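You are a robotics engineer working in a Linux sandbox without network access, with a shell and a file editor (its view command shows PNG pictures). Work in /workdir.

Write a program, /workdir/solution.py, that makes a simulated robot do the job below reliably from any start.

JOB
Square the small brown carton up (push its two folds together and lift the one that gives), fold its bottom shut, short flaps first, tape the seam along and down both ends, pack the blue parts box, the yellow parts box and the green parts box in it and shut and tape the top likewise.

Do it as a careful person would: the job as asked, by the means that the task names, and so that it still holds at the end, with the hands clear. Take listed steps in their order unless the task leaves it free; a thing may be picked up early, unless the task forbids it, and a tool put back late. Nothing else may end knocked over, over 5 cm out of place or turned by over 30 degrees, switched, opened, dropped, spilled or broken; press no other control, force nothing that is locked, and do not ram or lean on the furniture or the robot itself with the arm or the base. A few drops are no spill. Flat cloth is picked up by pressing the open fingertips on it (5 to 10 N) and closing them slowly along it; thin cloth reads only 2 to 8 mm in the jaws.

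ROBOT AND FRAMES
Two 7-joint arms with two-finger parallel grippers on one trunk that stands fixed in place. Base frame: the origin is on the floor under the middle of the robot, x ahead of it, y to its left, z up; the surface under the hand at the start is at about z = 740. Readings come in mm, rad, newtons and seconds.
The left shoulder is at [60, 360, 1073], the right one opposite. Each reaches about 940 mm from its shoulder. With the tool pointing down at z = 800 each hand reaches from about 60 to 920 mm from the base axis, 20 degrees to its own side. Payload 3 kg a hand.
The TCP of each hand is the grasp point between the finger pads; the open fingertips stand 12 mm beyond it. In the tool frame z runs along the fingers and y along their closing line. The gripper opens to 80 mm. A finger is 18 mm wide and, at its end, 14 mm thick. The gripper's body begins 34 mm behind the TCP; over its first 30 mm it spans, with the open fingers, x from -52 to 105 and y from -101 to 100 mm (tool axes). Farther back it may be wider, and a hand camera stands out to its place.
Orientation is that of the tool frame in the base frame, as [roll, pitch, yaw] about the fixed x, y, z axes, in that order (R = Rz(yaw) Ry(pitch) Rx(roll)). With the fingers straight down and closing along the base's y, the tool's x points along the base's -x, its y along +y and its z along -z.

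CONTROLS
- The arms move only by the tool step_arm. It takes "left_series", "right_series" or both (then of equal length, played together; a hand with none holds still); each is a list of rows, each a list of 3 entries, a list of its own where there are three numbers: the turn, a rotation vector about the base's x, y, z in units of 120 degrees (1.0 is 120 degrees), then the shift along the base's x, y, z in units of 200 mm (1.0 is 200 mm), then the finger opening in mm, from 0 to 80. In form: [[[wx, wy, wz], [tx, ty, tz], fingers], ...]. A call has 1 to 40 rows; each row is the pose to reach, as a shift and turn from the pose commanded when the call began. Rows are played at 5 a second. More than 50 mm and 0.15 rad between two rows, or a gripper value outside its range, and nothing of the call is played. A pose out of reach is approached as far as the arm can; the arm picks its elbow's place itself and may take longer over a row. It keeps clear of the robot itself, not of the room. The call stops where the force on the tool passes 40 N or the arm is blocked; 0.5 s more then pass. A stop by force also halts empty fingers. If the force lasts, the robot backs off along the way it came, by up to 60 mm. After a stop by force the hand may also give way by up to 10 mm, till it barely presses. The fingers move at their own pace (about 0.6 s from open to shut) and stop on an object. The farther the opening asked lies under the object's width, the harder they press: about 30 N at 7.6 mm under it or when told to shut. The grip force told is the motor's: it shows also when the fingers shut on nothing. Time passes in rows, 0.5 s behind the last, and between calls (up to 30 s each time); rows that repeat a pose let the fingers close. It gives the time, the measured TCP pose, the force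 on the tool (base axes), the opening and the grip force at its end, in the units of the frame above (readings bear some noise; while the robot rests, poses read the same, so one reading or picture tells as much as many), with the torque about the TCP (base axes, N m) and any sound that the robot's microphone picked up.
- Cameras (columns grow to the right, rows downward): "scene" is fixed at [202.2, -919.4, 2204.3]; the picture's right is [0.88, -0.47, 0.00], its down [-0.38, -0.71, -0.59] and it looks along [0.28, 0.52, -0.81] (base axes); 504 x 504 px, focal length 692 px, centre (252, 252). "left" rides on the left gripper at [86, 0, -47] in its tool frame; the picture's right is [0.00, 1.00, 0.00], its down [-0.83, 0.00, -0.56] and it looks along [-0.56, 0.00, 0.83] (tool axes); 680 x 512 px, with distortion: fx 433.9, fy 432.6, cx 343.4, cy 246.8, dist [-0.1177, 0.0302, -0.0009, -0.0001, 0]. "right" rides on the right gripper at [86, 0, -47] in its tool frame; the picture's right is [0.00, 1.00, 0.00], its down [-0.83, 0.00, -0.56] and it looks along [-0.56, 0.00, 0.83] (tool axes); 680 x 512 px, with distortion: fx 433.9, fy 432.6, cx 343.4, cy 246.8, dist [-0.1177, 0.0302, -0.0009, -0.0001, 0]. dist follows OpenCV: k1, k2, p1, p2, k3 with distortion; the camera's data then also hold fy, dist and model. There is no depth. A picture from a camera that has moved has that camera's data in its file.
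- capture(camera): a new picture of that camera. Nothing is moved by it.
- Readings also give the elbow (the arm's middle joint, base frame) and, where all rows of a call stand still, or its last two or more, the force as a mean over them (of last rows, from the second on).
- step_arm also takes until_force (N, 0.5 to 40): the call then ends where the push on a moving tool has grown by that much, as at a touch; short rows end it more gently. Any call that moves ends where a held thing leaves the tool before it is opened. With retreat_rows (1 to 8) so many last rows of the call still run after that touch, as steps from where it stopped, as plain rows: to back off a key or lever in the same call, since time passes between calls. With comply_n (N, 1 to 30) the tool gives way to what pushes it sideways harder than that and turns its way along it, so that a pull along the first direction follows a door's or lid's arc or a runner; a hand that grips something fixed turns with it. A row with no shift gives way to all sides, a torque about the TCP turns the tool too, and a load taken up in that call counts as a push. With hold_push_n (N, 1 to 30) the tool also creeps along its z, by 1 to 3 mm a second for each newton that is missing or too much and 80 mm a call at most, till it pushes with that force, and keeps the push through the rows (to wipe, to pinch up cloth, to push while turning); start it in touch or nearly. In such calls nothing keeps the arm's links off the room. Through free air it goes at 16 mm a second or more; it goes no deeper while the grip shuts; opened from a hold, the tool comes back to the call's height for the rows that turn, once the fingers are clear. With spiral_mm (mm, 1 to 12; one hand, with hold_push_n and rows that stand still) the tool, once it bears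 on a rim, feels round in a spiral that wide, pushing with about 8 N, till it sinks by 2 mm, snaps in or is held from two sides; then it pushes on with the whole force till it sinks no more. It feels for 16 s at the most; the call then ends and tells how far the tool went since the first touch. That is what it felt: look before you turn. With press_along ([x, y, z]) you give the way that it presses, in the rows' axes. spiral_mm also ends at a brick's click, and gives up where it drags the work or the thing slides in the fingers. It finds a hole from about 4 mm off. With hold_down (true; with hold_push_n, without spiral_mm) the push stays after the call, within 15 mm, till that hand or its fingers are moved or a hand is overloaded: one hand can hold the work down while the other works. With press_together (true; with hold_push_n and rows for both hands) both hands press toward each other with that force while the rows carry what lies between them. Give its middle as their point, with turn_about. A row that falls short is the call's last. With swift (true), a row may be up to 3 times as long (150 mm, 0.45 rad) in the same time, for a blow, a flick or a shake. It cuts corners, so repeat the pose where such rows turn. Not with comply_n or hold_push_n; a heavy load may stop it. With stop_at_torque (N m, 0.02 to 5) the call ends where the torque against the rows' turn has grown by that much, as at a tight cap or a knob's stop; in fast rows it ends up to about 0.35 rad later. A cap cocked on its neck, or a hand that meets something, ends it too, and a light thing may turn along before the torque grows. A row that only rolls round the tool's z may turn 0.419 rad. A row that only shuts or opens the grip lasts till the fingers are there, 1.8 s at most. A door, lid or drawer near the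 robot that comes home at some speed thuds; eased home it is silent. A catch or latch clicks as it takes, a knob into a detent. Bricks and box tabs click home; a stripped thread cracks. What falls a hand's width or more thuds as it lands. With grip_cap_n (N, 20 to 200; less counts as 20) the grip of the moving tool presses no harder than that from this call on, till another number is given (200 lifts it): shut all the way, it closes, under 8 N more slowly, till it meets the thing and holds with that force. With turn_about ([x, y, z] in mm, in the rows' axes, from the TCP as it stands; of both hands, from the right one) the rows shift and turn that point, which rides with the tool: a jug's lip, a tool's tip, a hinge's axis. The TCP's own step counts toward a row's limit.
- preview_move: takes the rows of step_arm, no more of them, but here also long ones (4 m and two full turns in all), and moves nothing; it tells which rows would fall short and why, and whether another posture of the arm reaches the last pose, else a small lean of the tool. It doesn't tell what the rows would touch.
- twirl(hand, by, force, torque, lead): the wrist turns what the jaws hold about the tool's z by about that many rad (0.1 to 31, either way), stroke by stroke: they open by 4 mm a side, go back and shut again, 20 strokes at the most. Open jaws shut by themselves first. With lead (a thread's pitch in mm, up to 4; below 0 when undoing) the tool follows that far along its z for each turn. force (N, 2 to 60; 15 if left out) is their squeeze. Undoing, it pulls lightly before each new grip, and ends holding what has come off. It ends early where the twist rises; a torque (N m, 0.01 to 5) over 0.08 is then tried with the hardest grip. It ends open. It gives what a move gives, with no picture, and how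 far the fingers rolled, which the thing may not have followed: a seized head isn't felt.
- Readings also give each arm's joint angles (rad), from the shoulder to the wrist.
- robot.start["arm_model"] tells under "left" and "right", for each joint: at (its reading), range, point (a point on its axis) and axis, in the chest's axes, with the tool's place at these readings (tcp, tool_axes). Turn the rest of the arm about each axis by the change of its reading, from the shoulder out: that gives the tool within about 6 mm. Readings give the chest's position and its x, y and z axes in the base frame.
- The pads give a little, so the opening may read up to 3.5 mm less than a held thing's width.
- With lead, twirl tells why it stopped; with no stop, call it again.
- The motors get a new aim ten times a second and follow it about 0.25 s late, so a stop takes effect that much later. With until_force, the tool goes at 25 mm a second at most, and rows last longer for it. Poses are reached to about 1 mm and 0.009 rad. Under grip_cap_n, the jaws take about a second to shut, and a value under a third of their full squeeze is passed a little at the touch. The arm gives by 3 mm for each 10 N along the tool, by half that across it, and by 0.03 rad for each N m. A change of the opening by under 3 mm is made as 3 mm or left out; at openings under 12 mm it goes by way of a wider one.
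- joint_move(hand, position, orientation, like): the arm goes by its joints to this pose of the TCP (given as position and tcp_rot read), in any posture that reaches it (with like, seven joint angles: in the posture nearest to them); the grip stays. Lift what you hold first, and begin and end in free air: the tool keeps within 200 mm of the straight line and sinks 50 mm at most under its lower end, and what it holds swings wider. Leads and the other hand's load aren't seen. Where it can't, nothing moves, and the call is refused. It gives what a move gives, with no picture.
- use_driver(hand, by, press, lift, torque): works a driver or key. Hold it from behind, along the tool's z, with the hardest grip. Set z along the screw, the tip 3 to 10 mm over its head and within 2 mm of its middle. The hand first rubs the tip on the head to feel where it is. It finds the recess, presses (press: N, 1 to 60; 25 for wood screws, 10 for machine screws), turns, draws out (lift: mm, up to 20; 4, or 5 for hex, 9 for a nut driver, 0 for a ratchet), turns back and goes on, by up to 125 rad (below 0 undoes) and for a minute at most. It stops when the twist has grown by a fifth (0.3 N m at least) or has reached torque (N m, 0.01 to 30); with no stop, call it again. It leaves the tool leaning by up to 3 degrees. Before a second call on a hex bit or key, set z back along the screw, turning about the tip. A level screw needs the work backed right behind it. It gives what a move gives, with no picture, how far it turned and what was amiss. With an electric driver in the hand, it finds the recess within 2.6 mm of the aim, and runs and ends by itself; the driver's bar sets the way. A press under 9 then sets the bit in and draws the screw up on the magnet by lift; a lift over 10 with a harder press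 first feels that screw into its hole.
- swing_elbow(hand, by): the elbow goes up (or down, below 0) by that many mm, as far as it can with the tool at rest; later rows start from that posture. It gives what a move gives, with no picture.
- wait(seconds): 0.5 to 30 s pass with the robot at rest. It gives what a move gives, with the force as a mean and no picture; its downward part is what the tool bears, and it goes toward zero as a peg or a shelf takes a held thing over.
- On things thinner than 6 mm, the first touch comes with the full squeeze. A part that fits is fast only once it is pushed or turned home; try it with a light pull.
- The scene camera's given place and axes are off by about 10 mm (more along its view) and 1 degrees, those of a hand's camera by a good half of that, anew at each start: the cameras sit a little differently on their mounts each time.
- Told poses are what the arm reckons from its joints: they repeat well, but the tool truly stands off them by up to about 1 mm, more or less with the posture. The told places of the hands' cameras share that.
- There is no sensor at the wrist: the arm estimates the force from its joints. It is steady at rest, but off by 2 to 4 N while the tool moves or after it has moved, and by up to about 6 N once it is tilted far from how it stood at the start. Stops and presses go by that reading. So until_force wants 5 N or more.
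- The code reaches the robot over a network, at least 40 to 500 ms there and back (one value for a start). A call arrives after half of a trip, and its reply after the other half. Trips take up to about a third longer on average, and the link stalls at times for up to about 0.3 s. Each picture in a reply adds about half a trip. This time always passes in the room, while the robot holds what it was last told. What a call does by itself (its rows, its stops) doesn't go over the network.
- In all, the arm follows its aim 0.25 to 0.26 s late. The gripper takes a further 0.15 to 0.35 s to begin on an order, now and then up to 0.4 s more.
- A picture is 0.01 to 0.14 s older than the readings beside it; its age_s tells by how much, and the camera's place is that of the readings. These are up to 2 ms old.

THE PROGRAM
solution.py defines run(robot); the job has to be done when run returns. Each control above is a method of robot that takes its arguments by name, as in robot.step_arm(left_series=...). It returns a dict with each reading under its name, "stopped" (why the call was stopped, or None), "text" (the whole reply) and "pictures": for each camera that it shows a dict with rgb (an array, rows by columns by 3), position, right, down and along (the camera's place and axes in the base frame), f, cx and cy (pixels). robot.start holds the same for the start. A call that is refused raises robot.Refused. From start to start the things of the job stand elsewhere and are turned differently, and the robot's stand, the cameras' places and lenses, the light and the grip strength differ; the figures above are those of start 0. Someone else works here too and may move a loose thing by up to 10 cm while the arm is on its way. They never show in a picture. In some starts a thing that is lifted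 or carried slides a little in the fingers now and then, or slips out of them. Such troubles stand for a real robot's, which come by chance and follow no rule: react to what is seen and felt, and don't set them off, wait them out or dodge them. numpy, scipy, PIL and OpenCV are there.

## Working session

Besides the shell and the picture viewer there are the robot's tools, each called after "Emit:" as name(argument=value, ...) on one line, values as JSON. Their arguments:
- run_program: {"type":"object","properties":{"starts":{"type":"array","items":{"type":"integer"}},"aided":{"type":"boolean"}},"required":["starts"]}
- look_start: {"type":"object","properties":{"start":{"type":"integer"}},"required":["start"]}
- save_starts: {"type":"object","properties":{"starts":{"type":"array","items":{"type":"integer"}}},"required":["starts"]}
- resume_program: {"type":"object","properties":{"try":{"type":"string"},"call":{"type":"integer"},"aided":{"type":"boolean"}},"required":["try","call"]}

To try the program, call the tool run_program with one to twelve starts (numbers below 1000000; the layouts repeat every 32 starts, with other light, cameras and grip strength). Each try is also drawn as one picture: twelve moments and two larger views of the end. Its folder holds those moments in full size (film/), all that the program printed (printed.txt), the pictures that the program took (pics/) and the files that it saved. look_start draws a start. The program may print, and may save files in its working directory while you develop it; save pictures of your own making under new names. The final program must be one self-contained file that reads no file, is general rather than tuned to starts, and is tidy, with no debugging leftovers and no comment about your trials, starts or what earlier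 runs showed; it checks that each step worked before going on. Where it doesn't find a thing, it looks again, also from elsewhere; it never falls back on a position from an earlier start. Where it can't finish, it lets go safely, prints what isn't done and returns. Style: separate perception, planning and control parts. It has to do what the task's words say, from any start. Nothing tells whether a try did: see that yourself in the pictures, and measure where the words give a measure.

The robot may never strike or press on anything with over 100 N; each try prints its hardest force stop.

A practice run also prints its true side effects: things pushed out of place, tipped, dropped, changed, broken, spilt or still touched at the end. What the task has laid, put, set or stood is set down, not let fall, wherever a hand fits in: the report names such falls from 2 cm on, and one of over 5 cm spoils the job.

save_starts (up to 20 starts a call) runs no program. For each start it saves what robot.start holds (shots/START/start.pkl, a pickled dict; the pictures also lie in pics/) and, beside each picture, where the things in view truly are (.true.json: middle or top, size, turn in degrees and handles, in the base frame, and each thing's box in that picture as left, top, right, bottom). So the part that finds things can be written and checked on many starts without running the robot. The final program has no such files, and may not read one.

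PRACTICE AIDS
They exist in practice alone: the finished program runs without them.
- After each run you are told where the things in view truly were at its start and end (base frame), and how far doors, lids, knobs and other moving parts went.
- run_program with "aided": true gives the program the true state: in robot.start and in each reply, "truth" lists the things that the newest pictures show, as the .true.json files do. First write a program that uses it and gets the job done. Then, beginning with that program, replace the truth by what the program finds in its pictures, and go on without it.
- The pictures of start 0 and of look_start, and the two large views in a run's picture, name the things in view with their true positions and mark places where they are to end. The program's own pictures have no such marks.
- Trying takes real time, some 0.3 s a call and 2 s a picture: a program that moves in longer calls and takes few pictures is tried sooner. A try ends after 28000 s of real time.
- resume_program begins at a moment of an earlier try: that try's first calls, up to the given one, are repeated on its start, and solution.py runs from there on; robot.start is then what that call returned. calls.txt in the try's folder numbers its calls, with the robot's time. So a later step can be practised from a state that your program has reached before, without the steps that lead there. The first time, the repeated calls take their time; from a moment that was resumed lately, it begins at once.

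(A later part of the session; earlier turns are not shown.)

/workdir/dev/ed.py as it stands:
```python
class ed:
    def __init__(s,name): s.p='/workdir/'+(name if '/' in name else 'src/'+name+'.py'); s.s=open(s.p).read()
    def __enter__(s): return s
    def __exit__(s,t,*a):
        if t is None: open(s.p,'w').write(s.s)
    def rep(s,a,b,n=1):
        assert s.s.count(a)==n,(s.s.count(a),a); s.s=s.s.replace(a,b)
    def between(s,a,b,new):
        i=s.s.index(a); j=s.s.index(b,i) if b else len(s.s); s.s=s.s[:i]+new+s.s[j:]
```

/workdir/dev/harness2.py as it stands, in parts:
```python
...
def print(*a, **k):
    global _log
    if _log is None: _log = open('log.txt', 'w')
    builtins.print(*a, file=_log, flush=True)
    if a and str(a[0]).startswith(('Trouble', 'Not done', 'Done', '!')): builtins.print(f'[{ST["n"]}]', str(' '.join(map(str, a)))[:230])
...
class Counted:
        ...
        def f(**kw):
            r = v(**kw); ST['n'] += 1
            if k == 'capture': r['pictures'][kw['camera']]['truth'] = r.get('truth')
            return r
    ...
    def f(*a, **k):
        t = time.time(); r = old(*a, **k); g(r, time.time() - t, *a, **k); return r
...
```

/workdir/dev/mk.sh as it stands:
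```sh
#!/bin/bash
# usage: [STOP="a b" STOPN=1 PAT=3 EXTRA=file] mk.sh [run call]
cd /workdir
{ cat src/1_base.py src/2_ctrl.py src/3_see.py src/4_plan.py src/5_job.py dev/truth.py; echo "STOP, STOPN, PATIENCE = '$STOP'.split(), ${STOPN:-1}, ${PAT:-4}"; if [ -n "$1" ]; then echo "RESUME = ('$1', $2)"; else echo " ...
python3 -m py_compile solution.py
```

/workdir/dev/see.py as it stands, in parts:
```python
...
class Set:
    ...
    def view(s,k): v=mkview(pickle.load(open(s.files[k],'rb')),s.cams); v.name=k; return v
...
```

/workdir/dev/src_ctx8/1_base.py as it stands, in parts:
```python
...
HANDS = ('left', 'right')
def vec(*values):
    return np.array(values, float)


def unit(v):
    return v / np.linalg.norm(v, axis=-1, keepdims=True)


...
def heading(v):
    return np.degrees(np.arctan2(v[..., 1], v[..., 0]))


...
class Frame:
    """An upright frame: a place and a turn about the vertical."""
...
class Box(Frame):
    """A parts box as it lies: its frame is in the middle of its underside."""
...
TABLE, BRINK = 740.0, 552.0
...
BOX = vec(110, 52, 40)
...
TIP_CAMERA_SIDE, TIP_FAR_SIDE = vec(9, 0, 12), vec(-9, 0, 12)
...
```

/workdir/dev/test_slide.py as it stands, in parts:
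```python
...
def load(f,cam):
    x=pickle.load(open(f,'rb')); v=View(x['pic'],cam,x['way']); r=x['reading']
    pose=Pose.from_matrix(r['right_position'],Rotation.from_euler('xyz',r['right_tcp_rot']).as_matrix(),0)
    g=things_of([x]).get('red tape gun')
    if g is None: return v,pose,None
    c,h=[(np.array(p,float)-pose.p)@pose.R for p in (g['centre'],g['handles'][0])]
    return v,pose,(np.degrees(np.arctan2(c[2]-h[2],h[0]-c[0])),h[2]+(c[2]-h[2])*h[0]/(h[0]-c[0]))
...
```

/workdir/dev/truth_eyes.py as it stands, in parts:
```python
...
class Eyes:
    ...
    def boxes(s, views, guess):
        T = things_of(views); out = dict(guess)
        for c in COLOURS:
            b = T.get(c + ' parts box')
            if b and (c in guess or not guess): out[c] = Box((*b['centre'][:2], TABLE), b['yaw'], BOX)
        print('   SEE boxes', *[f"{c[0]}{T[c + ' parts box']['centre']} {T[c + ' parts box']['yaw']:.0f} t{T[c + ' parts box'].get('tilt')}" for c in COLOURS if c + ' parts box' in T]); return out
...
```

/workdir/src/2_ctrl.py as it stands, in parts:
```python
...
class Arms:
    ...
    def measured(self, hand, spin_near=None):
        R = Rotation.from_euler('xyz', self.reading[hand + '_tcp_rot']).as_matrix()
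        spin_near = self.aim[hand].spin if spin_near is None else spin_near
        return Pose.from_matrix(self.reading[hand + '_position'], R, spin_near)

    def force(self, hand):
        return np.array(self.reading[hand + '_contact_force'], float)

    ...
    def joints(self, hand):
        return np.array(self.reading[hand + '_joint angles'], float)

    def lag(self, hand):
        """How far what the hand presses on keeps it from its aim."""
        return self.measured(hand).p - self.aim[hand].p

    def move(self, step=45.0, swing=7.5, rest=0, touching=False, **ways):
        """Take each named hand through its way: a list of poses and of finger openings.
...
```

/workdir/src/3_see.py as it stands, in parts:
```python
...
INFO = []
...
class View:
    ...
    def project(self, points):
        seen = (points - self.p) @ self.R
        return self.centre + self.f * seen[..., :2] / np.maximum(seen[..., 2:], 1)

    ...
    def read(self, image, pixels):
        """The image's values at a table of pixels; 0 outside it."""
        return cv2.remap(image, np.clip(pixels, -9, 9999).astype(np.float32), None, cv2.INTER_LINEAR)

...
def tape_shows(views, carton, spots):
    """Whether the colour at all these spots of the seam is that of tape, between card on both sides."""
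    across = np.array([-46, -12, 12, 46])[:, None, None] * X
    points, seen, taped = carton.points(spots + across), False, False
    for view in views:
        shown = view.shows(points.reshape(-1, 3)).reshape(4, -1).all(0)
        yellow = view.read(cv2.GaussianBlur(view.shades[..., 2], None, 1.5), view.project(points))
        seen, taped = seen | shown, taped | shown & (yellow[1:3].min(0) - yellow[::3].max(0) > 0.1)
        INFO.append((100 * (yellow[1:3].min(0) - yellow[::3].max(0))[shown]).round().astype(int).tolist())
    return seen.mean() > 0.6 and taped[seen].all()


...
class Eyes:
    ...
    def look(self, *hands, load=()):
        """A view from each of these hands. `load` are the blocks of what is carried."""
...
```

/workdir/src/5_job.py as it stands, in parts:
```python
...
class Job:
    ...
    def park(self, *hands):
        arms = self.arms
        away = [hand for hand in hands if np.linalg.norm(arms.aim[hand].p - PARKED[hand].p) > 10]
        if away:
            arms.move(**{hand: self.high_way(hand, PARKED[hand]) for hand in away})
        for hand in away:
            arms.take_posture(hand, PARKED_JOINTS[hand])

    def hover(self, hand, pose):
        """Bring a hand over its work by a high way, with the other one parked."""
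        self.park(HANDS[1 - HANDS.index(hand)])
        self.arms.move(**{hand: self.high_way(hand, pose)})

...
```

```bash
cd /workdir; grep -n "PLAN\|BOX green\|drag_box\|approach\|moved\|^==\|Trouble" runs/067_start103/log.txt | awk -F: '$1<400' | grep -v "fold_\|tape_seam" | head -64 | cut -c1-190
```

```text
1:== look_round @0 t=0
7:    [18] BOX green [872.7  -9.2 740. ] 79 40 err [-1.3  0.8 -0.2]  (0.77, 1122, 0.98) 1.7s 
8:== square_up @20 t=35
9:  PLAN [('blue', 'lift', 'left', [620.0, 66.0], 90)] 4.6s
15:! moved blue p [643.  27. 760.] -> [620.  67. 760.] tilt 0 in liftbox
32:== stand_up @63 t=124
103:== turn_over @173 t=394
113:== pack @191 t=437
125:== pack @214 t=486
126:  PLAN [('green', 'drag', 'left', [656.0, 6.0], 79), ('yellow', 'lift', 'left', [620.0, 162.0], 90)] 3.2s
127:    [218] BOX green [874.1 -10.4 740. ] 78 40 err [ 0.1 -0.4 -0.5]  (0.97, 366, 0.95) 0.2s 
128:    [220] BOX green [874.1  -9.  740. ] 78 40 err [ 0.1  1.  -0.5]  (0.94, 244, 0.7) (0.94, 244, 0.7) (0.63, 277, 0.53) (0.77, 166, 0.52) 0.4s 
129:  [221] drag_box:1862 | l lag[-0.5 -1.5  2.5] F[-1.8  2.3  4.6] g0.0   
130:    [224] BOX green [877.7 -14.6 740. ] 78 40 err [ 0.7 -0.6 -0.7]  (0.0, 261, 0.04) (0.97, 226, 0.95) 0.2s 
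131:  PLAN [('green', 'drag', 'left', [644.0, 6.0], 78), ('yellow', 'lift', 'left', [620.0, 162.0], 90)] 1.2s
132:    [226] BOX green [877.1 -14.3 740. ] 78 40 err [ 0.1 -0.3 -0.5]  (0.99, 361, 0.96) 0.1s 
133:    [228] BOX green [876.9 -12.8 740. ] 78 40 err [-0.1  1.2 -0.6]  (0.93, 253, 0.59) (0.9, 247, 0.69) (0.64, 279, 0.54) (0.82, 183, 0.7) 0.3s 
134:  [229] drag_box:1862 | l lag[-0.  -0.9  2.7] F[-1.5  3.6  2.5] g0.0   
135:    [232] BOX green None err None  (0.0, 253, 0.02) 0.1s ([882.0, -18.0, 760.0], 0)
136:    [234] BOX green [881.4 -17.1 740. ] 78 40 err [-0.6  0.9 -0.6]  (0.0, 334, 0.03) (0.76, 307, 0.97) 0.4s 
137:  PLAN [('green', 'drag', 'left', [644.0, 6.0], 78), ('yellow', 'lift', 'left', [620.0, 162.0], 90)] 1.8s
138:    [236] BOX green [882.1 -18.4 740. ] 78 40 err [ 0.1 -0.4 -0.5]  (0.99, 366, 0.96) 0.2s 
139:    [238] BOX green [882.  -17.5 740. ] 78 40 err [-0.   0.5 -0.6]  (0.95, 249, 0.7) (0.95, 249, 0.7) (0.62, 280, 0.57) (0.78, 180, 0.53) 0.3s 
140:  [239] drag_box:1862 | l lag[-1.  -0.9  2.9] F[-1.9  3.3  4.3] g0.0   
141:    [242] BOX green None err None  (0.0, 258, 0.03) 0.1s ([884.0, -19.0, 760.0], 0)
142:    [244] BOX green [883.8 -18.7 740. ] 79 40 err [-0.2  0.3 -0.5]  (0.0, 298, 0.03) (0.77, 309, 0.97) 0.2s 
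143:  PLAN [('green', 'drag', 'left', [644.0, 6.0], 79), ('yellow', 'lift', 'left', [620.0, 162.0], 90)] 1.2s
144:    [246] BOX green [884.7 -20.  740. ] 79 40 err [ 0.7 -1.  -0.5]  (0.99, 366, 0.97) 0.1s 
145:    [248] BOX green [884.5 -18.5 740. ] 78 40 err [ 0.5  0.5 -0.5]  (0.91, 247, 0.69) (0.91, 247, 0.69) (0.62, 282, 0.53) (0.83, 181, 0.53) 0.3s 
146:  [249] drag_box:1862 | l lag[-0.4 -0.5  2.7] F[-0.8  1.6  6. ] g0.0   
147:    [252] BOX green None err None  (0.0, 255, 0.03) 0.1s ([888.0, -23.0, 760.0], 0)
148:    [254] BOX green [887.4 -22.5 740. ] 78 40 err [-0.6  0.5  0.1]  (0.0, 264, 0.05) (0.76, 309, 0.97) 0.2s 
149:  PLAN [('green', 'drag', 'left', [644.0, 6.0], 78), ('yellow', 'lift', 'left', [620.0, 162.0], 90)] 1.0s
150:    [256] BOX green [888.5 -23.4 740. ] 78 40 err [ 0.5 -0.4  0.1]  (1.0, 366, 0.96) 0.2s 
151:    [258] BOX green [888.  -22.2 740. ] 78 40 err [0.  0.8 0.1]  (0.91, 249, 0.7) (0.91, 249, 0.7) (0.5, 270, 0.39) (0.83, 181, 0.52) 0.3s 
152:  [259] drag_box:1862 | l lag[-1.  -0.8  2.7] F[-0.5  1.5  5.9] g0.0   
153:    [262] BOX green None err None  (0.0, 258, 0.03) 0.1s ([890.0, -24.0, 760.0], 0)
154:    [264] BOX green [890. -23. 740.] 78 40 err [-0.   1.  -0.2]  (0.0, 286, 0.04) (0.76, 307, 0.97) 0.2s 
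155:  PLAN [('yellow', 'lift', 'left', [632.0, 150.0], 90)] 0.5s
161:! moved yellow [758. 112. 760.] -> [632. 151. 760.] tilt 0 in liftbox
163:Trouble in pack: the parts boxes do not stay where they are put.
164:== look_round @278 t=613
168:    [300] BOX green [888.8 -22.6 740. ] 78 40 err [-1.2  1.4  0.5]  (0.66, 876, 0.98) (0.66, 877, 0.98) 12 more 6.2s 
169:== pack @301 t=654
181:== pack @324 t=704
182:Trouble in pack: there is no way to get the parts boxes within reach.
183:== look_round @326 t=742
186:    [348] BOX green [889.8 -23.  740. ] 79 40 err [-0.2  1.   0.7]  (0.68, 873, 0.98) (0.68, 912, 0.98) 11 more 3.1s 
187:== pack @349 t=781
188:Trouble in pack: there is no way to get the parts boxes within reach.
189:== look_round @349 t=781
192:    [371] BOX green [888.9 -22.6 740. ] 78 40 err [-1.1  1.4  0.4]  (0.65, 900, 0.98) (0.64, 936, 0.98) 12 more 4.0s 
193:== pack @372 t=851
194:Trouble in pack: there is no way to get the parts boxes within reach.
195:== look_round @372 t=851
```

```bash
cd /workdir; cat dev/kin.py | head -60; python3 - <<'E'
import pickle,numpy as np
s=pickle.load(open('/workdir/shots/0/start.pkl','rb')) if __import__('os').path.exists('/workdir/shots/0/start.pkl') else None
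m=s['arm_model']['left']
print({k:(v if k not in('joints',) else None) for k,v in m.items()} if isinstance(m,dict) else m)
for j in m['joints']: print(j)
E
```

```text
# offline arm model
import numpy as np, pickle
from scipy.spatial.transform import Rotation as Rot
M = pickle.load(open('/workdir/shots/0/start.pkl','rb'))['arm_model']
CH = np.array([0,0,1073.])
def rv(a,t):
    K=np.array([[0,-a[2],a[1]],[a[2],0,-a[0]],[-a[1],a[0],0]]); return np.eye(3)+np.sin(t)*K+(1-np.cos(t))*K@K
class Arm:
    def __init__(s,h):
        m=M[h]; s.h=h; s.at=np.array(m['at']); s.rg=np.array(m['range']); s.pt=np.array(m['point'])+CH; s.ax=np.array(m['axis']); s.ax/=np.linalg.norm(s.ax,axis=1)[:,None]
        s.tcp=np.array(m['tcp'])+CH; s.R=np.array(m['tool_axes']).T
    def fk(s,q,full=False):
        R=np.eye(3); t=np.zeros(3); P=[];W=[]
        for i in range(7):
            P.append(R@s.pt[i]+t); W.append(R@s.ax[i])
            Ri=rv(s.ax[i],q[i]-s.at[i]); t=t+R@(s.pt[i]-Ri@s.pt[i]); R=R@Ri
        p=R@s.tcp+t
        return (p,R@s.R,np.array(P),np.array(W)) if full else (p,R@s.R)
    def ik(s,p,R,q0=None,it=80,pull=0.05):
        q=np.array(s.at if q0 is None else q0,float); lo=s.rg[:,0]+.02; hi=s.rg[:,1]-.02; hi=hi.copy(); lo=lo.copy(); lo[3]=0.49
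        for k in range(it):
            pp,RR,P,W=s.fk(q,True)
            e=np.r_[(p-pp)/300,Rot.from_matrix(R@RR.T).as_rotvec()]
            if np.linalg.norm(e)<1e-3 and k>3: break
            J=np.vstack([np.cross(W,pp-P).T/300,W.T])
            n=np.linalg.norm(e)
            if n>.3: e=e*.3/n
            act=np.ones(7,bool)
            for _ in range(3):
                Ja=J*act
                Jp=Ja.T@np.linalg.inv(Ja@Ja.T+1e-3*np.eye(6))
                mid=(lo+hi)/2; u=(q-mid)/((hi-lo)/2)
                dq=Jp@e+(np.eye(7)-Jp@Ja)@(-pull*u**5*act if k<it*0.6 else np.zeros(7))
                bad=((q+dq>hi)|(q+dq<lo))&act
                if not bad.any(): break
                act&=~bad
            q=np.clip(q+dq,lo,hi)
        pp,RR=s.fk(q)
        return q,np.linalg.norm(p-pp),Rot.from_matrix(R@RR.T).magnitude()
    def best(s,p,R,n=12,seed=0):
        rng=np.random.default_rng(seed); out=[]
        for i in range(n):
            q0=s.at if i==0 else np.clip(s.at+rng.normal(size=7)*np.array([.8,.6,1,.5,1.2,.7,1.5]),s.rg[:,0]+.1,s.rg[:,1]-.1)
            q,e,a=s.ik(p,R,q0)
            if e<1.5 and a<.01:
                m=np.min(np.minimum(q-s.rg[:,0],s.rg[:,1]-q)); out.append((m,q))
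        out.sort(key=lambda x:-x[0]); return out
ARM={h:Arm(h) for h in('left','right')}
{'at': [0.17837, -0.12689, 0.08412, 2.43473, 0.01518, 0.83305, 0.25307], 'range': [[-2.86234, 2.86234], [-1.72788, 1.72788], [-2.86234, 2.86234], [0.10472, 3.03687], [-2.86234, 2.86234], [-0.57596, 3.12414], [-3.64774, 2.07694]], 'point': [[60.0, 360.0, 0.0], [60.0, 360.0, 0.0], [20.6, 367.1, 313.5], [99.7, 345.8, 323.9], [428.4, 259.9, 126.7], [428.4, 259.9, 126.7], [513.6, 238.0, 19.8]], 'axis': [[0.0, 0.0, -1.0], [0.1774, 0.9841, 0.0], [0.1245, -0.0224, -0.992], [0.2587, 0.9659, 0.0106], [-0.7168, 0.1846, 0.6724], [0.2489, 0.9685, -0.0006], [-0.0003, 0.0007, 1.0]], 'slides': [False, False, False, False, False, False, False], 'tcp': [513.6, 237.9, -80.2], 'tool_axes': [[-1.0, -0.0016, -0.0003], [-0.0016, 1.0, -0.0007], [0.0003, -0.0007, -1.0]]}Traceback (most recent call last):
  File "<stdin>", line 5, in <module>
KeyError: 'joints'
```

```bash
cd /workdir; cat dev/plantest.py; grep -h "! moved" runs/0[56]*/log.txt | grep -v "liftbox" | sort -u | cut -c1-90
```

```text
import sys,time,pickle; sys.path.insert(0,'/workdir/dev')
for f in ('1_base','2_ctrl','4_plan'): exec(compile(open(f'/workdir/src/{f}.py').read(),f,'exec'))
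from lay import things; ATTEMPTS=60
G=pickle.load(open('/workdir/dev/guns.pkl','rb'))
S=0.42; W,H=400,225; im=np.full((H*8,W*4,3),255,np.uint8); COL=dict(blue=(255,0,0),yellow=(0,190,220),green=(0,150,0))
seed=int(sys.argv[1]); rng=np.random.default_rng(seed); L=list(map(int,sys.argv[2:])) or range(32)
for s in L:
    T=things(s); o=np.array([(s%4)*W,(s//4)*H]); px=lambda p:(o+np.array([(480-p[1])*S,(1030-p[0])*S])).astype(int)
    poly=lambda P,col,t=1:cv2.polylines(im,[np.array([px(p) for p in P])],True,col,t)
    c=T['small brown carton']; flat=Carton((*c['centre'][:2],740),c['yaw']+90,2); gun=Frame((G[s][0]-10,G[s][1],769),G[s][2] if abs(G[s][2])<40 else 5)
    boxes={k:Box((*T[k+' parts box']['centre'][:2],740),T[k+' parts box']['yaw'],BOX) for k in COLOURS}
    sh=380-T.get('red button',{'centre':[0,380]})['centre'][1]
    outl=[Frame((x,y-sh,0),a).points(rectangle(u,v)) for x,y,a,u,v in ((640,380,0,14,14),(765,360,5,56,25),(633,459,0,14,20),(699,465,0,11,15),(695,545,0,7,9),(620,555,0,14,14),(791,517,0,40,88))]+[rectangle((925,1100),(300-sh,900)),rectangle((920,1100),(-700,36-sh))]
    clutter=Room(outl).distance==0
    for P in outl: poly(P,(100,100,100))
    if seed:
        k=rng.choice(COLOURS); free=Room([b.outline() for n,b in boxes.items() if n!=k]+[flat.points(rectangle(138,(RIGHT_FOLD,LEFT_FOLD))),rectangle((0,540),900)],clutter)
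        for _ in range(50):
            a=rng.uniform(0,360); b=Box(boxes[k].p+rng.uniform(60,100)*vec(cos(a),sin(a),0),boxes[k].yaw,BOX)
            if free.around(b.p,np.array(b.yaw),over_rectangle(55,26))>12 and b.p[0]<870: boxes[k]=b; break
    place=squaring_place(flat,gun)
    poly(place.points(rectangle(138,(0,120))),(40,90,140)); poly(footprint(station(0),0),(255,180,255)); cv2.rectangle(im,o,o+(W,H),(0,0,0))
    for k,b in boxes.items(): poly(b.outline(),COL[k])
    t=time.time(); line=f'{s:2d} y{place.p[1]:.0f} '
    def do(planner,allowed,thick):
        global line
        for n in range(6):
            plan=planner.plan(boxes,allowed)
            if not plan: return
            for k,kind,hand,b in plan:
                line+=f'{k[0]}:{kind[0]}{hand[0]} '
                b=Box(b.p+np.r_[rng.normal(0,1.5,2),0],b.yaw+rng.normal(0,2 if kind=='drag' else 1),b.size)
                cv2.line(im,px(boxes[k].p),px(b.p),COL[k]); boxes[k]=b
                if thick: poly(b.outline(),COL[k],2)
            line+='. '
        line+='LOOP '
    try:
        do(clearing_planner(clutter,flat,place),dict.fromkeys(COLOURS,2),True); line+='| '
        do(turning_planner(clutter,Frame((680,-220,923),76)),dict.fromkeys(COLOURS,2),True); line+='| '
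        for k in COLOURS: do(packing_planner(clutter,station(0)),{k:0},False); del boxes[k]; line+='/ '
    except Trouble as e: line+='FAIL '+str({k:(b.p[:2].round().tolist(),round(b.yaw)) for k,b in boxes.items()})
    print(line,f'{time.time()-t:.0f}s',flush=True); cv2.putText(im,str(s),o+(3,14),0,.5,(0,0,0))
cv2.imwrite(f'/tmp/p{seed}.png',im)
! moved blue p [632.  82. 760.] -> [635. 148. 760.] tilt 0 in pick
! moved green  [656.  30. 760.] -> [681.  98. 760.] tilt 0 in pick
! moved green  [716.  -5. 760.] -> [750.  87. 760.] tilt 0 in pick
! moved green  [750.  11. 760.] -> [842.  43. 760.] tilt 0 in pick
! moved green  [801. 163. 760.] -> [749. 105. 760.] tilt 0 in dragbox
! moved green  [857. -65. 760.] -> [918. -37. 760.] tilt 0 in dragbox
! moved yellow [655.  31. 760.] -> [617.  67. 760.] tilt 0 in pick
! moved yellow [705.  55. 760.] -> [704.  73. 760.] tilt 0 in lookround
! moved yellow [730. -60. 760.] -> [ 803. -110.  760.] tilt 0 in pick
! moved yellow [730. 140. 760.] -> [775. 114. 760.] tilt 0 in pick
! moved yellow [731.  41. 760.] -> [767.  88. 760.] tilt 0 in pick
! moved yellow [767.  88. 760.] -> [786. 113. 760.] tilt 0 in pick
```

```bash
cd /workdir; python3 - <<'E'
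import sys; sys.path.insert(0,'dev')
from ed import ed
with ed('3_see') as f:
    f.rep('''        yellow = view.read(cv2.GaussianBlur(view.shades[..., 2], None, 1.5), view.project(points))
        seen, taped = seen | shown, taped | shown & (yellow[1:3].min(0) - yellow[::3].max(0) > 0.1)
        INFO.append((100 * (yellow[1:3].min(0) - yellow[::3].max(0))[shown]).round().astype(int).tolist())
''','''        orange = view.read(cv2.GaussianBlur(2 * view.shades[..., 1] + view.shades[..., 2], None, 1.5), view.project(points))
        contrast = orange[1:3].min(0) - orange[::3].max(0)
        seen, taped = seen | shown, taped | shown & (contrast > 0.12)
        INFO.append((int(shown.sum()), int(100 * contrast[shown].min(initial=9)), int(100 * contrast[shown].max(initial=-9))))
''')
E
cat > dev/x5.py <<'E'
def experiment(job):
    arms = job.arms; job.park(*HANDS); hand = 'left'; S = vec(60, 360, 1073)
    def box():
        x = next(x for x in arms.reading['truth'] if x['name'].startswith('green')); return Box((*x['centre'][:2], TABLE), x['yaw'], BOX), x['tilt']
    def pose(p, lean, above):
        h = heading(p - S); return Frame(vec(*p[:2], TABLE + 40 + above), h).pose((0, 0, 0), 0, lean, -180, by=TIP_FAR_SIDE)
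    b = job.boxes['green']; out = unit((b.p - S) * (1, 1, 0))
    job.hover(hand, pose(b.p - 80 * out, 45, 100)); arms.opening[hand] = 0; job.eyes.look(hand)
    for lean in (42, 48, 54):
        for d in (885, 890, 895, 900, 905):
            p = S * (1, 1, 0) + d * out
            try: arms.move(left=pose(p, lean, 14), step=10, rest=2, touching=True); msg = ''
            except Trouble as t: msg = str(t)[18:90]
            m = arms.measured(hand); print('! R', lean, d, (m.p - pose(p, lean, 14).p), f'j4 {arms.joints(hand)[3]:.2f} j6 {arms.joints(hand)[5]:.2f}', msg)
            if msg: break
    for inset, depth in ((8, 1.5), (12, 3), (12, 1.5), (16, 3), (20, 3), (26, 3), (8, 3)):
        b, _ = box(); u = -unit((b.p - S) * (1, 1, 0)); lu = u @ b.R
        p = b.p + u * (26 / abs(lu[1]) - inset)
        try:
            arms.move(left=pose(p, 46, 12), step=10)
            arms.move(left=pose(p, 46, -depth), step=4, rest=1, touching=True); l0 = arms.lag(hand); b0, t0 = box()
            arms.move(left=pose(p + 12 * u, 46, -depth), step=6, rest=1, touching=True); l1 = arms.lag(hand); b1, t1 = box(); F = arms.force(hand)
            arms.move(left=pose(p + 12 * u, 46, 12), step=6); b2, t2 = box()
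            print('! D', inset, depth, f'd{np.linalg.norm((p - S)[:2]):.0f}', l0, l1, F, 'moved', [round(float((x.p - b.p) @ u)) for x in (b0, b1, b2)], t0, t1, t2, b2.yaw - b.yaw)
        except Trouble as t: print('! D', inset, depth, t)
E
EXTRA=dev/x5.py dev/mk.sh 067_start103 214
```

```text
(no output)
```

Emit:
resume_program(try="runs/067_start103", call=214, aided=true)

```text
start 103: the program ran to its end; ended at 558 s after 46 calls; force stops 0; side effects: none; picture: runs/068_start103/film.png
truly, at the start (base frame, mm): small brown carton middle [730.0, -200.0, 742.0], turned -90.0 degrees; blue parts box middle [643.0, 27.0, 760.0], turned 81.0 degrees; small brown carton inside top [685.0, -200.0, 828.0], turned -90.0 degrees; yellow parts box middle [758.0, 112.0, 760.0], turned -160.0 degrees; green parts box middle [874.0, -10.0, 760.0], turned -101.0 degrees; red button middle [640.0, 280.0, 746.0], turned -90.0 degrees; blue upper shell middle [760.0, 260.0, 750.0], turned 5.0 degrees; small brown carton back bottom flap middle [636.0, -370.0, 752.0], turned to 0.0 degrees (shut 90.0, open 0.0); cream shaft socket middle [633.0, 359.0, 750.0], turned -80.0 degrees; white catch middle [699.0, 365.0, 745.0], turned -105.0 degrees; small brown carton right bottom flap middle [640.0, -405.0, 745.0], turned to -0.0 degrees (shut 90.0, open 0.0); small brown carton front bottom flap middle [636.0, -200.0, 742.0], turned to 0.0 degrees (shut 90.0, open 0.0); small brown carton left bottom flap middle [640.0, -165.0, 749.0], turned to 0.0 degrees (shut 90.0, open 0.0); small brown carton back wall middle [730.0, -370.0, 752.0], turned to 178.0 degrees (shut 90.0, open 0.0); steel spring middle [695.0, 445.0, 744.0], turned -90.0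 degrees; yellow lock block middle [620.0, 455.0, 748.0], turned -70.0 degrees
truly, at the end (base frame, mm): small brown carton middle [653.0, -296.0, 792.0], turned 170.0 degrees; blue parts box middle [585.0, -176.0, 767.0], turned 81.0 degrees; yellow parts box middle [758.0, 112.0, 760.0], turned -160.0 degrees; green parts box middle [872.0, -9.0, 760.0], turned -101.0 degrees; small brown carton back wall middle [678.0, -124.0, 792.0], turned to 92.3 degrees (shut 90.0, open 0.0); small brown carton back top flap middle [678.0, -124.0, 886.0], turned to 0.2 degrees (shut 90.0, open 0.0); small brown carton left wall middle [785.0, -231.0, 792.0], turned to 87.7 degrees (shut 90.0, open 0.0); small brown carton back bottom flap middle [670.0, -166.0, 742.0], turned to 90.1 degrees (shut 90.0, open 0.0); small brown carton left top flap middle [785.0, -231.0, 882.0], turned to 0.0 degrees (shut 90.0, open 0.0); blue upper shell middle [760.0, 260.0, 750.0], turned 5.0 degrees; small brown carton front bottom flap middle [661.0, -253.0, 742.0], turned to 90.1 degrees (shut 90.0, open 0.0); leaflet middle [1024.0, -285.0, 873.0], turned -90.0 degrees; small brown carton right wall middle [546.0, -188.0, 792.0], turned to 87.7 degrees (shut 90.0, open 0.0); small brown carton right top flap middle [546.0, -189.0, 882.0], turned to -0.0 degrees (shut 90.0, open 0.0); small brown carton front top flap middle [654.0, -295.0, 886.0], turned to 1.0 degrees (shut 90.0, open 0.0); leaflet middle [1024.0, 415.0, 873.0], turned -90.0 degrees
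truly, parts that move: small brown carton back bottom flap turns from 90 (shut) to 0 (open) degrees: 0 at the start, -3 to 90.3 on the way, 90.1 at the end; small brown carton right bottom flap turns from 90 (shut) to 0 (open) degrees: -0 at the start, -0.1 to 117.7 on the way, 89.8 at the end; small brown carton front bottom flap turns from 90 (shut) to 0 (open) degrees: 0 at the start, -4.9 to 90.3 on the way, 90.1 at the end; small brown carton left bottom flap turns from 90 (shut) to 0 (open) degrees: 0 at the start, 0 to 116.3 on the way, 89.8 at the end; small brown carton back wall turns from 90 (shut) to 0 (open) degrees: 178 at the start, 90.5 to 178 on the way, 92.3 at the end; small brown carton left wall turns from 90 (shut) to 0 (open) degrees: 2 at the start, 2 to 89.5 on the way, 87.7 at the end; small brown carton right wall turns from 90 (shut) to 0 (open) degrees: 2 at the start, 2 to 89.5 on the way, 87.7 at the end; small brown carton back top flap turns from 90 (shut) to 0 (open) degrees: 0 at the start, -0.2 to 1.7 on the way, 0.2 at the end
[218] ! R 42 885 [-0.2 -0.2 -1.2] j4 0.91 j6 0.19 
[219] ! R 42 890 [-0.4  0.3 -0.5] j4 0.86 j6 0.21 
[220] ! R 42 895 [-0.5  0.3 -0.5] j4 0.78 j6 0.25 
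[221] ! R 42 900 [-0.1  0.3 -0.8] j4 0.67 j6 0.31 
[222] ! R 42 905 [-0.8  0.5 -0.5] j4 0.51 j6 0.37 
[223] ! R 48 885 [ 0.1 -0.8 -1. ] j4 0.97 j6 0.02 
[224] ! R 48 890 [-0.1 -0.5 -0.4] j4 0.92 j6 0.04 
[225] ! R 48 895 [-0.5 -0.3 -0.9] j4 0.86 j6 0.07 
[226] ! R 48 900 [-0.2 -0.5 -0.4] j4 0.78 j6 0.11 
[227] ! R 48 905 [-0.2 -0.4 -0.7] j4 0.67 j6 0.16 
[228] ! R 54 885 [ 0.3 -0.7 -0.6] j4 0.98 j6 -0.13 
[229] ! R 54 890 [ 0.1 -0.7 -0.3] j4 0.93 j6 -0.10 
[230] ! R 54 895 [ 0.1 -0.8 -0.9] j4 0.87 j6 -0.07 
[231] ! R 54 900 [-0.1 -0.5 -0.9] j4 0.79 j6 -0.03 
[232] ! R 54 905 [ 0.5 -0.4 -0.7] j4 0.69 j6 0.02 
[236] ! D 8 1.5 d875 [ 0.6 -0.   1.2] [ 0.5 -0.4  1.1] [-1.2 -3.5  3.4] moved [0, 1, 1] 0 3 0 0.0
[240] ! D 12 3 d878 [ 1.2 -0.4  2.6] [ 1.3 -0.8  2.5] [-2.5 -2.1  4.5] moved [0, 0, 0] 0 0 0 0.0
[244] ! D 12 1.5 d878 [-0.4 -0.4  1.3] [-0.4 -0.   1.2] [-4.  -2.7  4.8] moved [0, 0, 0] 0 0 0 0.0
[248] ! D 16 3 d882 [ 0.7 -0.7  2.5] [ 0.2 -0.3  2.7] [-1.4 -1.9  4.4] moved [0, 0, 0] 0 0 0 0.0
[252] ! D 20 3 d886 [0.7 0.3 2.5] [ 0.3 -0.3  2.4] [-2.5 -1.6  5. ] moved [0, 0, 0] 0 0 0 0.0
[256] ! D 26 3 d892 [0.2 0.7 2.6] [-0.1  0.2  2.4] [-4.1 -2.3  4.1] moved [0, 0, 0] 0 0 0 0.0
[260] ! D 8 3 d874 [ 1.1 -0.4  2.5] [ 1.9 -0.9  2.5] [-2.4 -2.6  3.9] moved [0, 0, 1] 0 1 0 0.0
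```

```bash
cd /workdir; ls; wc -l src/*; cat dev/mk.sh; ls dev; ls runs | tail -20
```

```text
__pycache__
dev
pics
runs
shots
solution.py
src
start0
  193 src/1_base.py
  115 src/2_ctrl.py
  575 src/3_see.py
  406 src/4_plan.py
  620 src/5_job.py
 1909 total
#!/bin/bash
# usage: [STOP="a b" STOPN=1 PAT=3 EXTRA=file] mk.sh [run call]
cd /workdir
{ cat src/1_base.py src/2_ctrl.py src/3_see.py src/4_plan.py src/5_job.py dev/truth.py; echo "STOP, STOPN, PATIENCE = '$STOP'.split(), ${STOPN:-1}, ${PAT:-4}"; if [ -n "$1" ]; then echo "RESUME = ('$1', $2)"; else echo "RESUME = None"; fi; cat dev/harness2.py $EXTRA; } > solution.py
python3 -m py_compile solution.py
ALL
base.py
calib0.py
col.py
crop.py
dry.py
e1.py
e2.py
e3.py
e4.py
e5.py
e6.py
e7.py
ed.py
fake.py
flaps.py
guns.pkl
harness.py
harness2.py
kin.py
lay.py
mk.sh
mk2.sh
mont.py
plantest.py
see.py
show.py
slides.py
src_ctx5
src_ctx6
src_ctx7
src_ctx8
test_carton.py
test_cast.py
test_slide.py
test_tape.py
test_things.py
trk.py
truth.py
truth_eyes.py
walls.py
x1.py
x2.py
x3.py
x4.py
x5.py
063_start100
063_start35
063_start75
063_start77
063_start85
063_start90
063_start94
063_start95
064_start72
065_start72
066_start35
067_start100
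067_start103
067_start107
067_start110
067_start115
067_start72
067_start77
067_start94
068_start103
```

```bash
cd /workdir; cat src/1_base.py src/2_ctrl.py
```

```text
"""Square up a flat carton, close and tape its bottom, pack three boxes, close and tape its top.

Lengths are in mm, angles in degrees and forces in N, in the robot's base frame unless noted.
The parts of this file: geometry, known shapes, control, perception, planning, the job.
"""
import itertools

import cv2
import numpy as np
from scipy.optimize import least_squares
from scipy.spatial.transform import Rotation

# ======================================================================================
# Geometry
# ======================================================================================

X, Y, Z = np.eye(3)
HANDS = ('left', 'right')


def vec(*values):
    return np.array(values, float)


def unit(v):
    return v / np.linalg.norm(v, axis=-1, keepdims=True)


def sin(degrees):
    return np.sin(np.radians(degrees))


def cos(degrees):
    return np.cos(np.radians(degrees))


def wrap(degrees, period=360):
    return (degrees + period / 2) % period - period / 2


def heading(v):
    return np.degrees(np.arctan2(v[..., 1], v[..., 0]))


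def turn(rotvec):
    """The rotation matrix of a rotation vector given in degrees."""
    return Rotation.from_rotvec(rotvec, degrees=True).as_matrix()


def rotvec_of(matrix):
    return Rotation.from_matrix(matrix).as_rotvec(degrees=True)


TOOL_DOWN = np.diag([-1.0, 1.0, -1.0])


class Pose:
    """A pose of the TCP. From straight down the tool is spun about the vertical, then swung.

    The spin is not wrapped, so that it also says which way round the wrist has to go.
    """

    def __init__(self, p, swing=(0, 0), spin=0):
        self.p, self.swing, self.spin = np.array(p, float), np.array(swing, float), float(spin)
        self.R = turn([*self.swing, 0]) @ turn(self.spin * Z) @ TOOL_DOWN

    @classmethod
    def leaning(cls, p, toward, lean, spin):
        """The fingers point `lean` degrees off straight down, toward the heading `toward`."""
        return cls(p, lean * vec(sin(toward), -cos(toward)), spin)

    @classmethod
    def from_matrix(cls, p, R, spin_near):
        z = R[:, 2]
        bare = cls.leaning(p, heading(z), np.degrees(np.arccos(np.clip(-z[2], -1, 1))), 0)
        spin = heading((TOOL_DOWN @ bare.R.T @ R @ TOOL_DOWN)[:, 0])
        return cls(p, bare.swing, spin_near + wrap(spin - spin_near))

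    def __add__(self, shift):
        return Pose(self.p + shift, self.swing, self.spin)

    def blend(self, other, share):
        return Pose(self.p + share * (other.p - self.p), self.swing + share * (other.swing - self.swing),
                    self.spin + share * (other.spin - self.spin))

    def points(self, local):
        return self.p + np.asarray(local, float) @ self.R.T


class Frame:
    """An upright frame: a place and a turn about the vertical."""

    def __init__(self, p, yaw):
        self.p, self.yaw = np.array(p, float), float(yaw)
        self.R = turn(self.yaw * Z)

    def points(self, local):
        return self.p + np.asarray(local, float) @ self.R.T

    def local(self, points):
        return (np.asarray(points, float) - self.p) @ self.R

    def moved(self, shift=(0, 0, 0), yaw=0):
        return Frame(self.points(shift), self.yaw + yaw)

    def pose(self, point, toward=0, lean=0, spin=0, by=(0, 0, 0)):
        """The pose that brings the tool's point `by` to this frame's `point`."""
        pose = Pose.leaning(self.points(point), toward + self.yaw, lean, spin + self.yaw)
        return pose + -pose.R @ np.asarray(by, float)


class Carton(Frame):
    """The carton as it was seen: its frame, how far it is squared, and the angles of the flaps that are worked on."""

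    def __init__(self, p, yaw, opening, flaps=(0, 0, 0, 0)):
        super().__init__(p, yaw)
        self.opening, self.flaps = opening, np.array(flaps, float)

    def with_flaps(self, angles):
        """The carton with other angles of some flaps, given by their index."""
        return Carton(self.p, self.yaw, self.opening, [angles.get(index, now) for index, now in enumerate(self.flaps)])


class Box(Frame):
    """A parts box as it lies: its frame is in the middle of its underside."""

    def __init__(self, p, yaw, size):
        super().__init__(p, yaw)
        self.size = size

    def outline(self):
        return self.points(rectangle(self.size[0] / 2, self.size[1] / 2))


def rectangle(x, y):
    """The corners of a level rectangle; x and y are each a half size or a pair of bounds."""
    (x0, x1), (y0, y1) = [v if np.ndim(v) else (-v, v) for v in (x, y)]
    return np.array([(x0, y0, 0), (x1, y0, 0), (x1, y1, 0), (x0, y1, 0)], float)


def hull(*outlines):
    points = np.vstack(outlines)
    return points[cv2.convexHull(points[:, :2].astype(np.float32), returnPoints=False)[:, 0]]


def over_rectangle(x, y):
    """Points spread over a level rectangle with these half sizes."""
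    return np.array([(a, b, 0) for a in np.linspace(-x, x, 7) for b in np.linspace(-y, y, 4)])


# ======================================================================================
# Known shapes
# ======================================================================================

TABLE, BRINK = 740.0, 552.0

# The carton. Squared, its frame has x across the seam, y along it and z up, with the origin
# between the hinges of the two upper short flaps.
HALF_LENGTH, HALF_WIDTH, WALL_HEIGHT = 122.0, 86.5, 94.0
FLAP, LONG_HINGE, CARD = 85.0, 4.0, 3.3
RIM_BOTTOM_UP = TABLE + FLAP + LONG_HINGE + WALL_HEIGHT
RIM_UPRIGHT = TABLE + LONG_HINGE + CARD / 2 + WALL_HEIGHT
# Its flaps are numbered: the long ones by the side of x that they are on, the short ones by the end of y.
LONG_FLAP, SHORT_FLAP = {-1: 0, 1: 2}, {1: 1, -1: 3}
FLAP_NOTCH, FLAP_REACH = 3.3, 85.5
# Flat or lying, its frame is on the table under the lower wall, with x along the tube.
LEFT_FOLD, RIGHT_FOLD, SHORT_WALL = 120.0, -291.5, 170.0

BOX = vec(110, 52, 40)
COLOURS = ('blue', 'yellow', 'green')

# The tape gun as it lies on its side. Its frame is at the place to grip it, with x along the handle.
GUN_HEIGHT, GUN_HUB, GUN_HANDLE = TABLE + 29, vec(75, 26.5, 0), 22.0

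# Points of the hand and of the held tape gun, in the tool frame.
TIP = vec(0, 0, 12)
TIP_CAMERA_SIDE, TIP_FAR_SIDE = vec(9, 0, 12), vec(-9, 0, 12)
ROLLER = vec(-178, -33, 0)

# The map of what lies on the table.
MAP_ORIGIN, MAP_CELL, MAP_SHAPE = vec(480, -420), 2.0, (280, 450)


def map_cells(points):
    return np.round((points[..., :2] - MAP_ORIGIN) / MAP_CELL).astype(int)


def map_distances(outlines, taken=None):
    """For each cell of the map, how far it is from these outlines and from the cells that are taken."""
    free = np.ones(MAP_SHAPE, np.uint8) if taken is None else (~taken).astype(np.uint8)
    for outline in outlines:
        cv2.fillConvexPoly(free, map_cells(outline)[:, ::-1].astype(np.int32), 0)
    return MAP_CELL * np.minimum(cv2.distanceTransform(free, cv2.DIST_L2, 3), 100)


# ======================================================================================
# Control
# ======================================================================================

class Trouble(Exception):
    """A step did not go as it should."""


class Slip(Trouble):
    """What was held has left the fingers."""


class Arms:
    """Moves the two hands along poses and keeps the newest readings."""

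    def __init__(self, robot):
        self.robot = robot
        self.reading = robot.start
        self.aim = {hand: self.measured(hand, 0) for hand in HANDS}
        self.opening = {hand: 80.0 for hand in HANDS}

    def measured(self, hand, spin_near=None):
        R = Rotation.from_euler('xyz', self.reading[hand + '_tcp_rot']).as_matrix()
        spin_near = self.aim[hand].spin if spin_near is None else spin_near
        return Pose.from_matrix(self.reading[hand + '_position'], R, spin_near)

    def force(self, hand):
        return np.array(self.reading[hand + '_contact_force'], float)

    def gap(self, hand):
        return self.reading[hand + '_finger_gap']

    def joints(self, hand):
        return np.array(self.reading[hand + '_joint angles'], float)

    def lag(self, hand):
        """How far what the hand presses on keeps it from its aim."""
        return self.measured(hand).p - self.aim[hand].p

    def move(self, step=45.0, swing=7.5, rest=0, touching=False, **ways):
        """Take each named hand through its way: a list of poses and of finger openings.

        An opening holds from the pose before it on. `step` and `swing` limit a row, `rest`
        adds rows at the end. Unless `touching`, the hands are taken to end in free air.
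        """
        options = {key: ways.pop(key) for key in list(ways) if key not in HANDS}
        rows = {hand: self._rows(hand, way, step, swing) for hand, way in ways.items()}
        count = max(map(len, rows.values())) + rest
        rows = {hand: own + own[-1:] * (count - len(own)) for hand, own in rows.items()}
        for first in range(0, count, 40):
            if self._play({hand: own[first:first + 40] for hand, own in rows.items()}, options):
                return True
        if not touching:
            self.aim.update({hand: self.measured(hand) for hand in rows})
        return False

    def grip(self, hand, opening):
        self.move(**{hand: [opening]}, rest=4, touching=True)
        return self.gap(hand)

    def take_posture(self, hand, joints):
        """Let the arm take the posture nearest to these joint angles, with the hand where it is."""
        if np.abs(self.joints(hand) - joints).max() > 0.15:
            try:
                self.reading = self.robot.joint_move(hand=hand, position=list(self.reading[hand + '_position']),
                                                     orientation=list(self.reading[hand + '_tcp_rot']), like=list(joints))
            except self.robot.Refused:
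                return
            self.aim[hand] = self.measured(hand)

    def _rows(self, hand, way, step, swing):
        pose, opening, rows = self.aim[hand], self.opening[hand], []
        for item in way if isinstance(way, list) else [way]:
            if isinstance(item, Pose):
                count = int(np.ceil(max(np.linalg.norm(item.p - pose.p) / step, self._sweep(pose, item) / swing, 1e-6)))
                rows += [(pose.blend(item, (k + 1) / count), opening) for k in range(count)]
                pose = item
            else:
                opening = float(item)
        if not rows or rows[-1][1] != opening:
            rows.append((pose, opening))
        return rows

    @staticmethod
    def _sweep(start, end):
        """The fastest rate of turning on the way from one pose to another, per whole way."""
        turns = [start.blend(end, share).R for share in np.linspace(0, 1, 7)]
        return 6 * max(np.linalg.norm(rotvec_of(b @ a.T)) for a, b in zip(turns, turns[1:]))

    def _play(self, rows, options):
        """Play one call. True if it ended at a touch that was asked for."""
        series = {hand + '_series': [[(rotvec_of(pose.R @ self.aim[hand].R.T) / 120).tolist(),
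                                      ((pose.p - self.aim[hand].p) / 200).tolist(), opening]
                                     for pose, opening in own] for hand, own in rows.items()}
        try:
            self.reading = self.robot.step_arm(**series, **options)
        except self.robot.Refused as refusal:
            raise Trouble(f'a move was refused ({refusal})') from refusal
        short = [key for key in self.reading if 'out of reach' in key]
        halted = self.reading['stopped'] or (short and f'{short[0]}: {self.reading[short[0]]}')
        for hand, own in rows.items():
            pose, self.opening[hand] = own[-1]
            if halted:
                here = self.measured(hand)
                nearest = min([self.aim[hand]] + [row[0] for row in own], key=lambda row: np.linalg.norm(
                    row.p - here.p) + 3 * np.linalg.norm(rotvec_of(row.R @ here.R.T)))
                pose = self.measured(hand, nearest.spin)
            self.aim[hand] = pose
        if halted and 'left the tool' in halted:
            raise Slip('the held thing has slipped out')
        if halted and (short or 'until_force' not in options):
            raise Trouble(f'a move was halted ({halted[:160]})')
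        return bool(halted)
```

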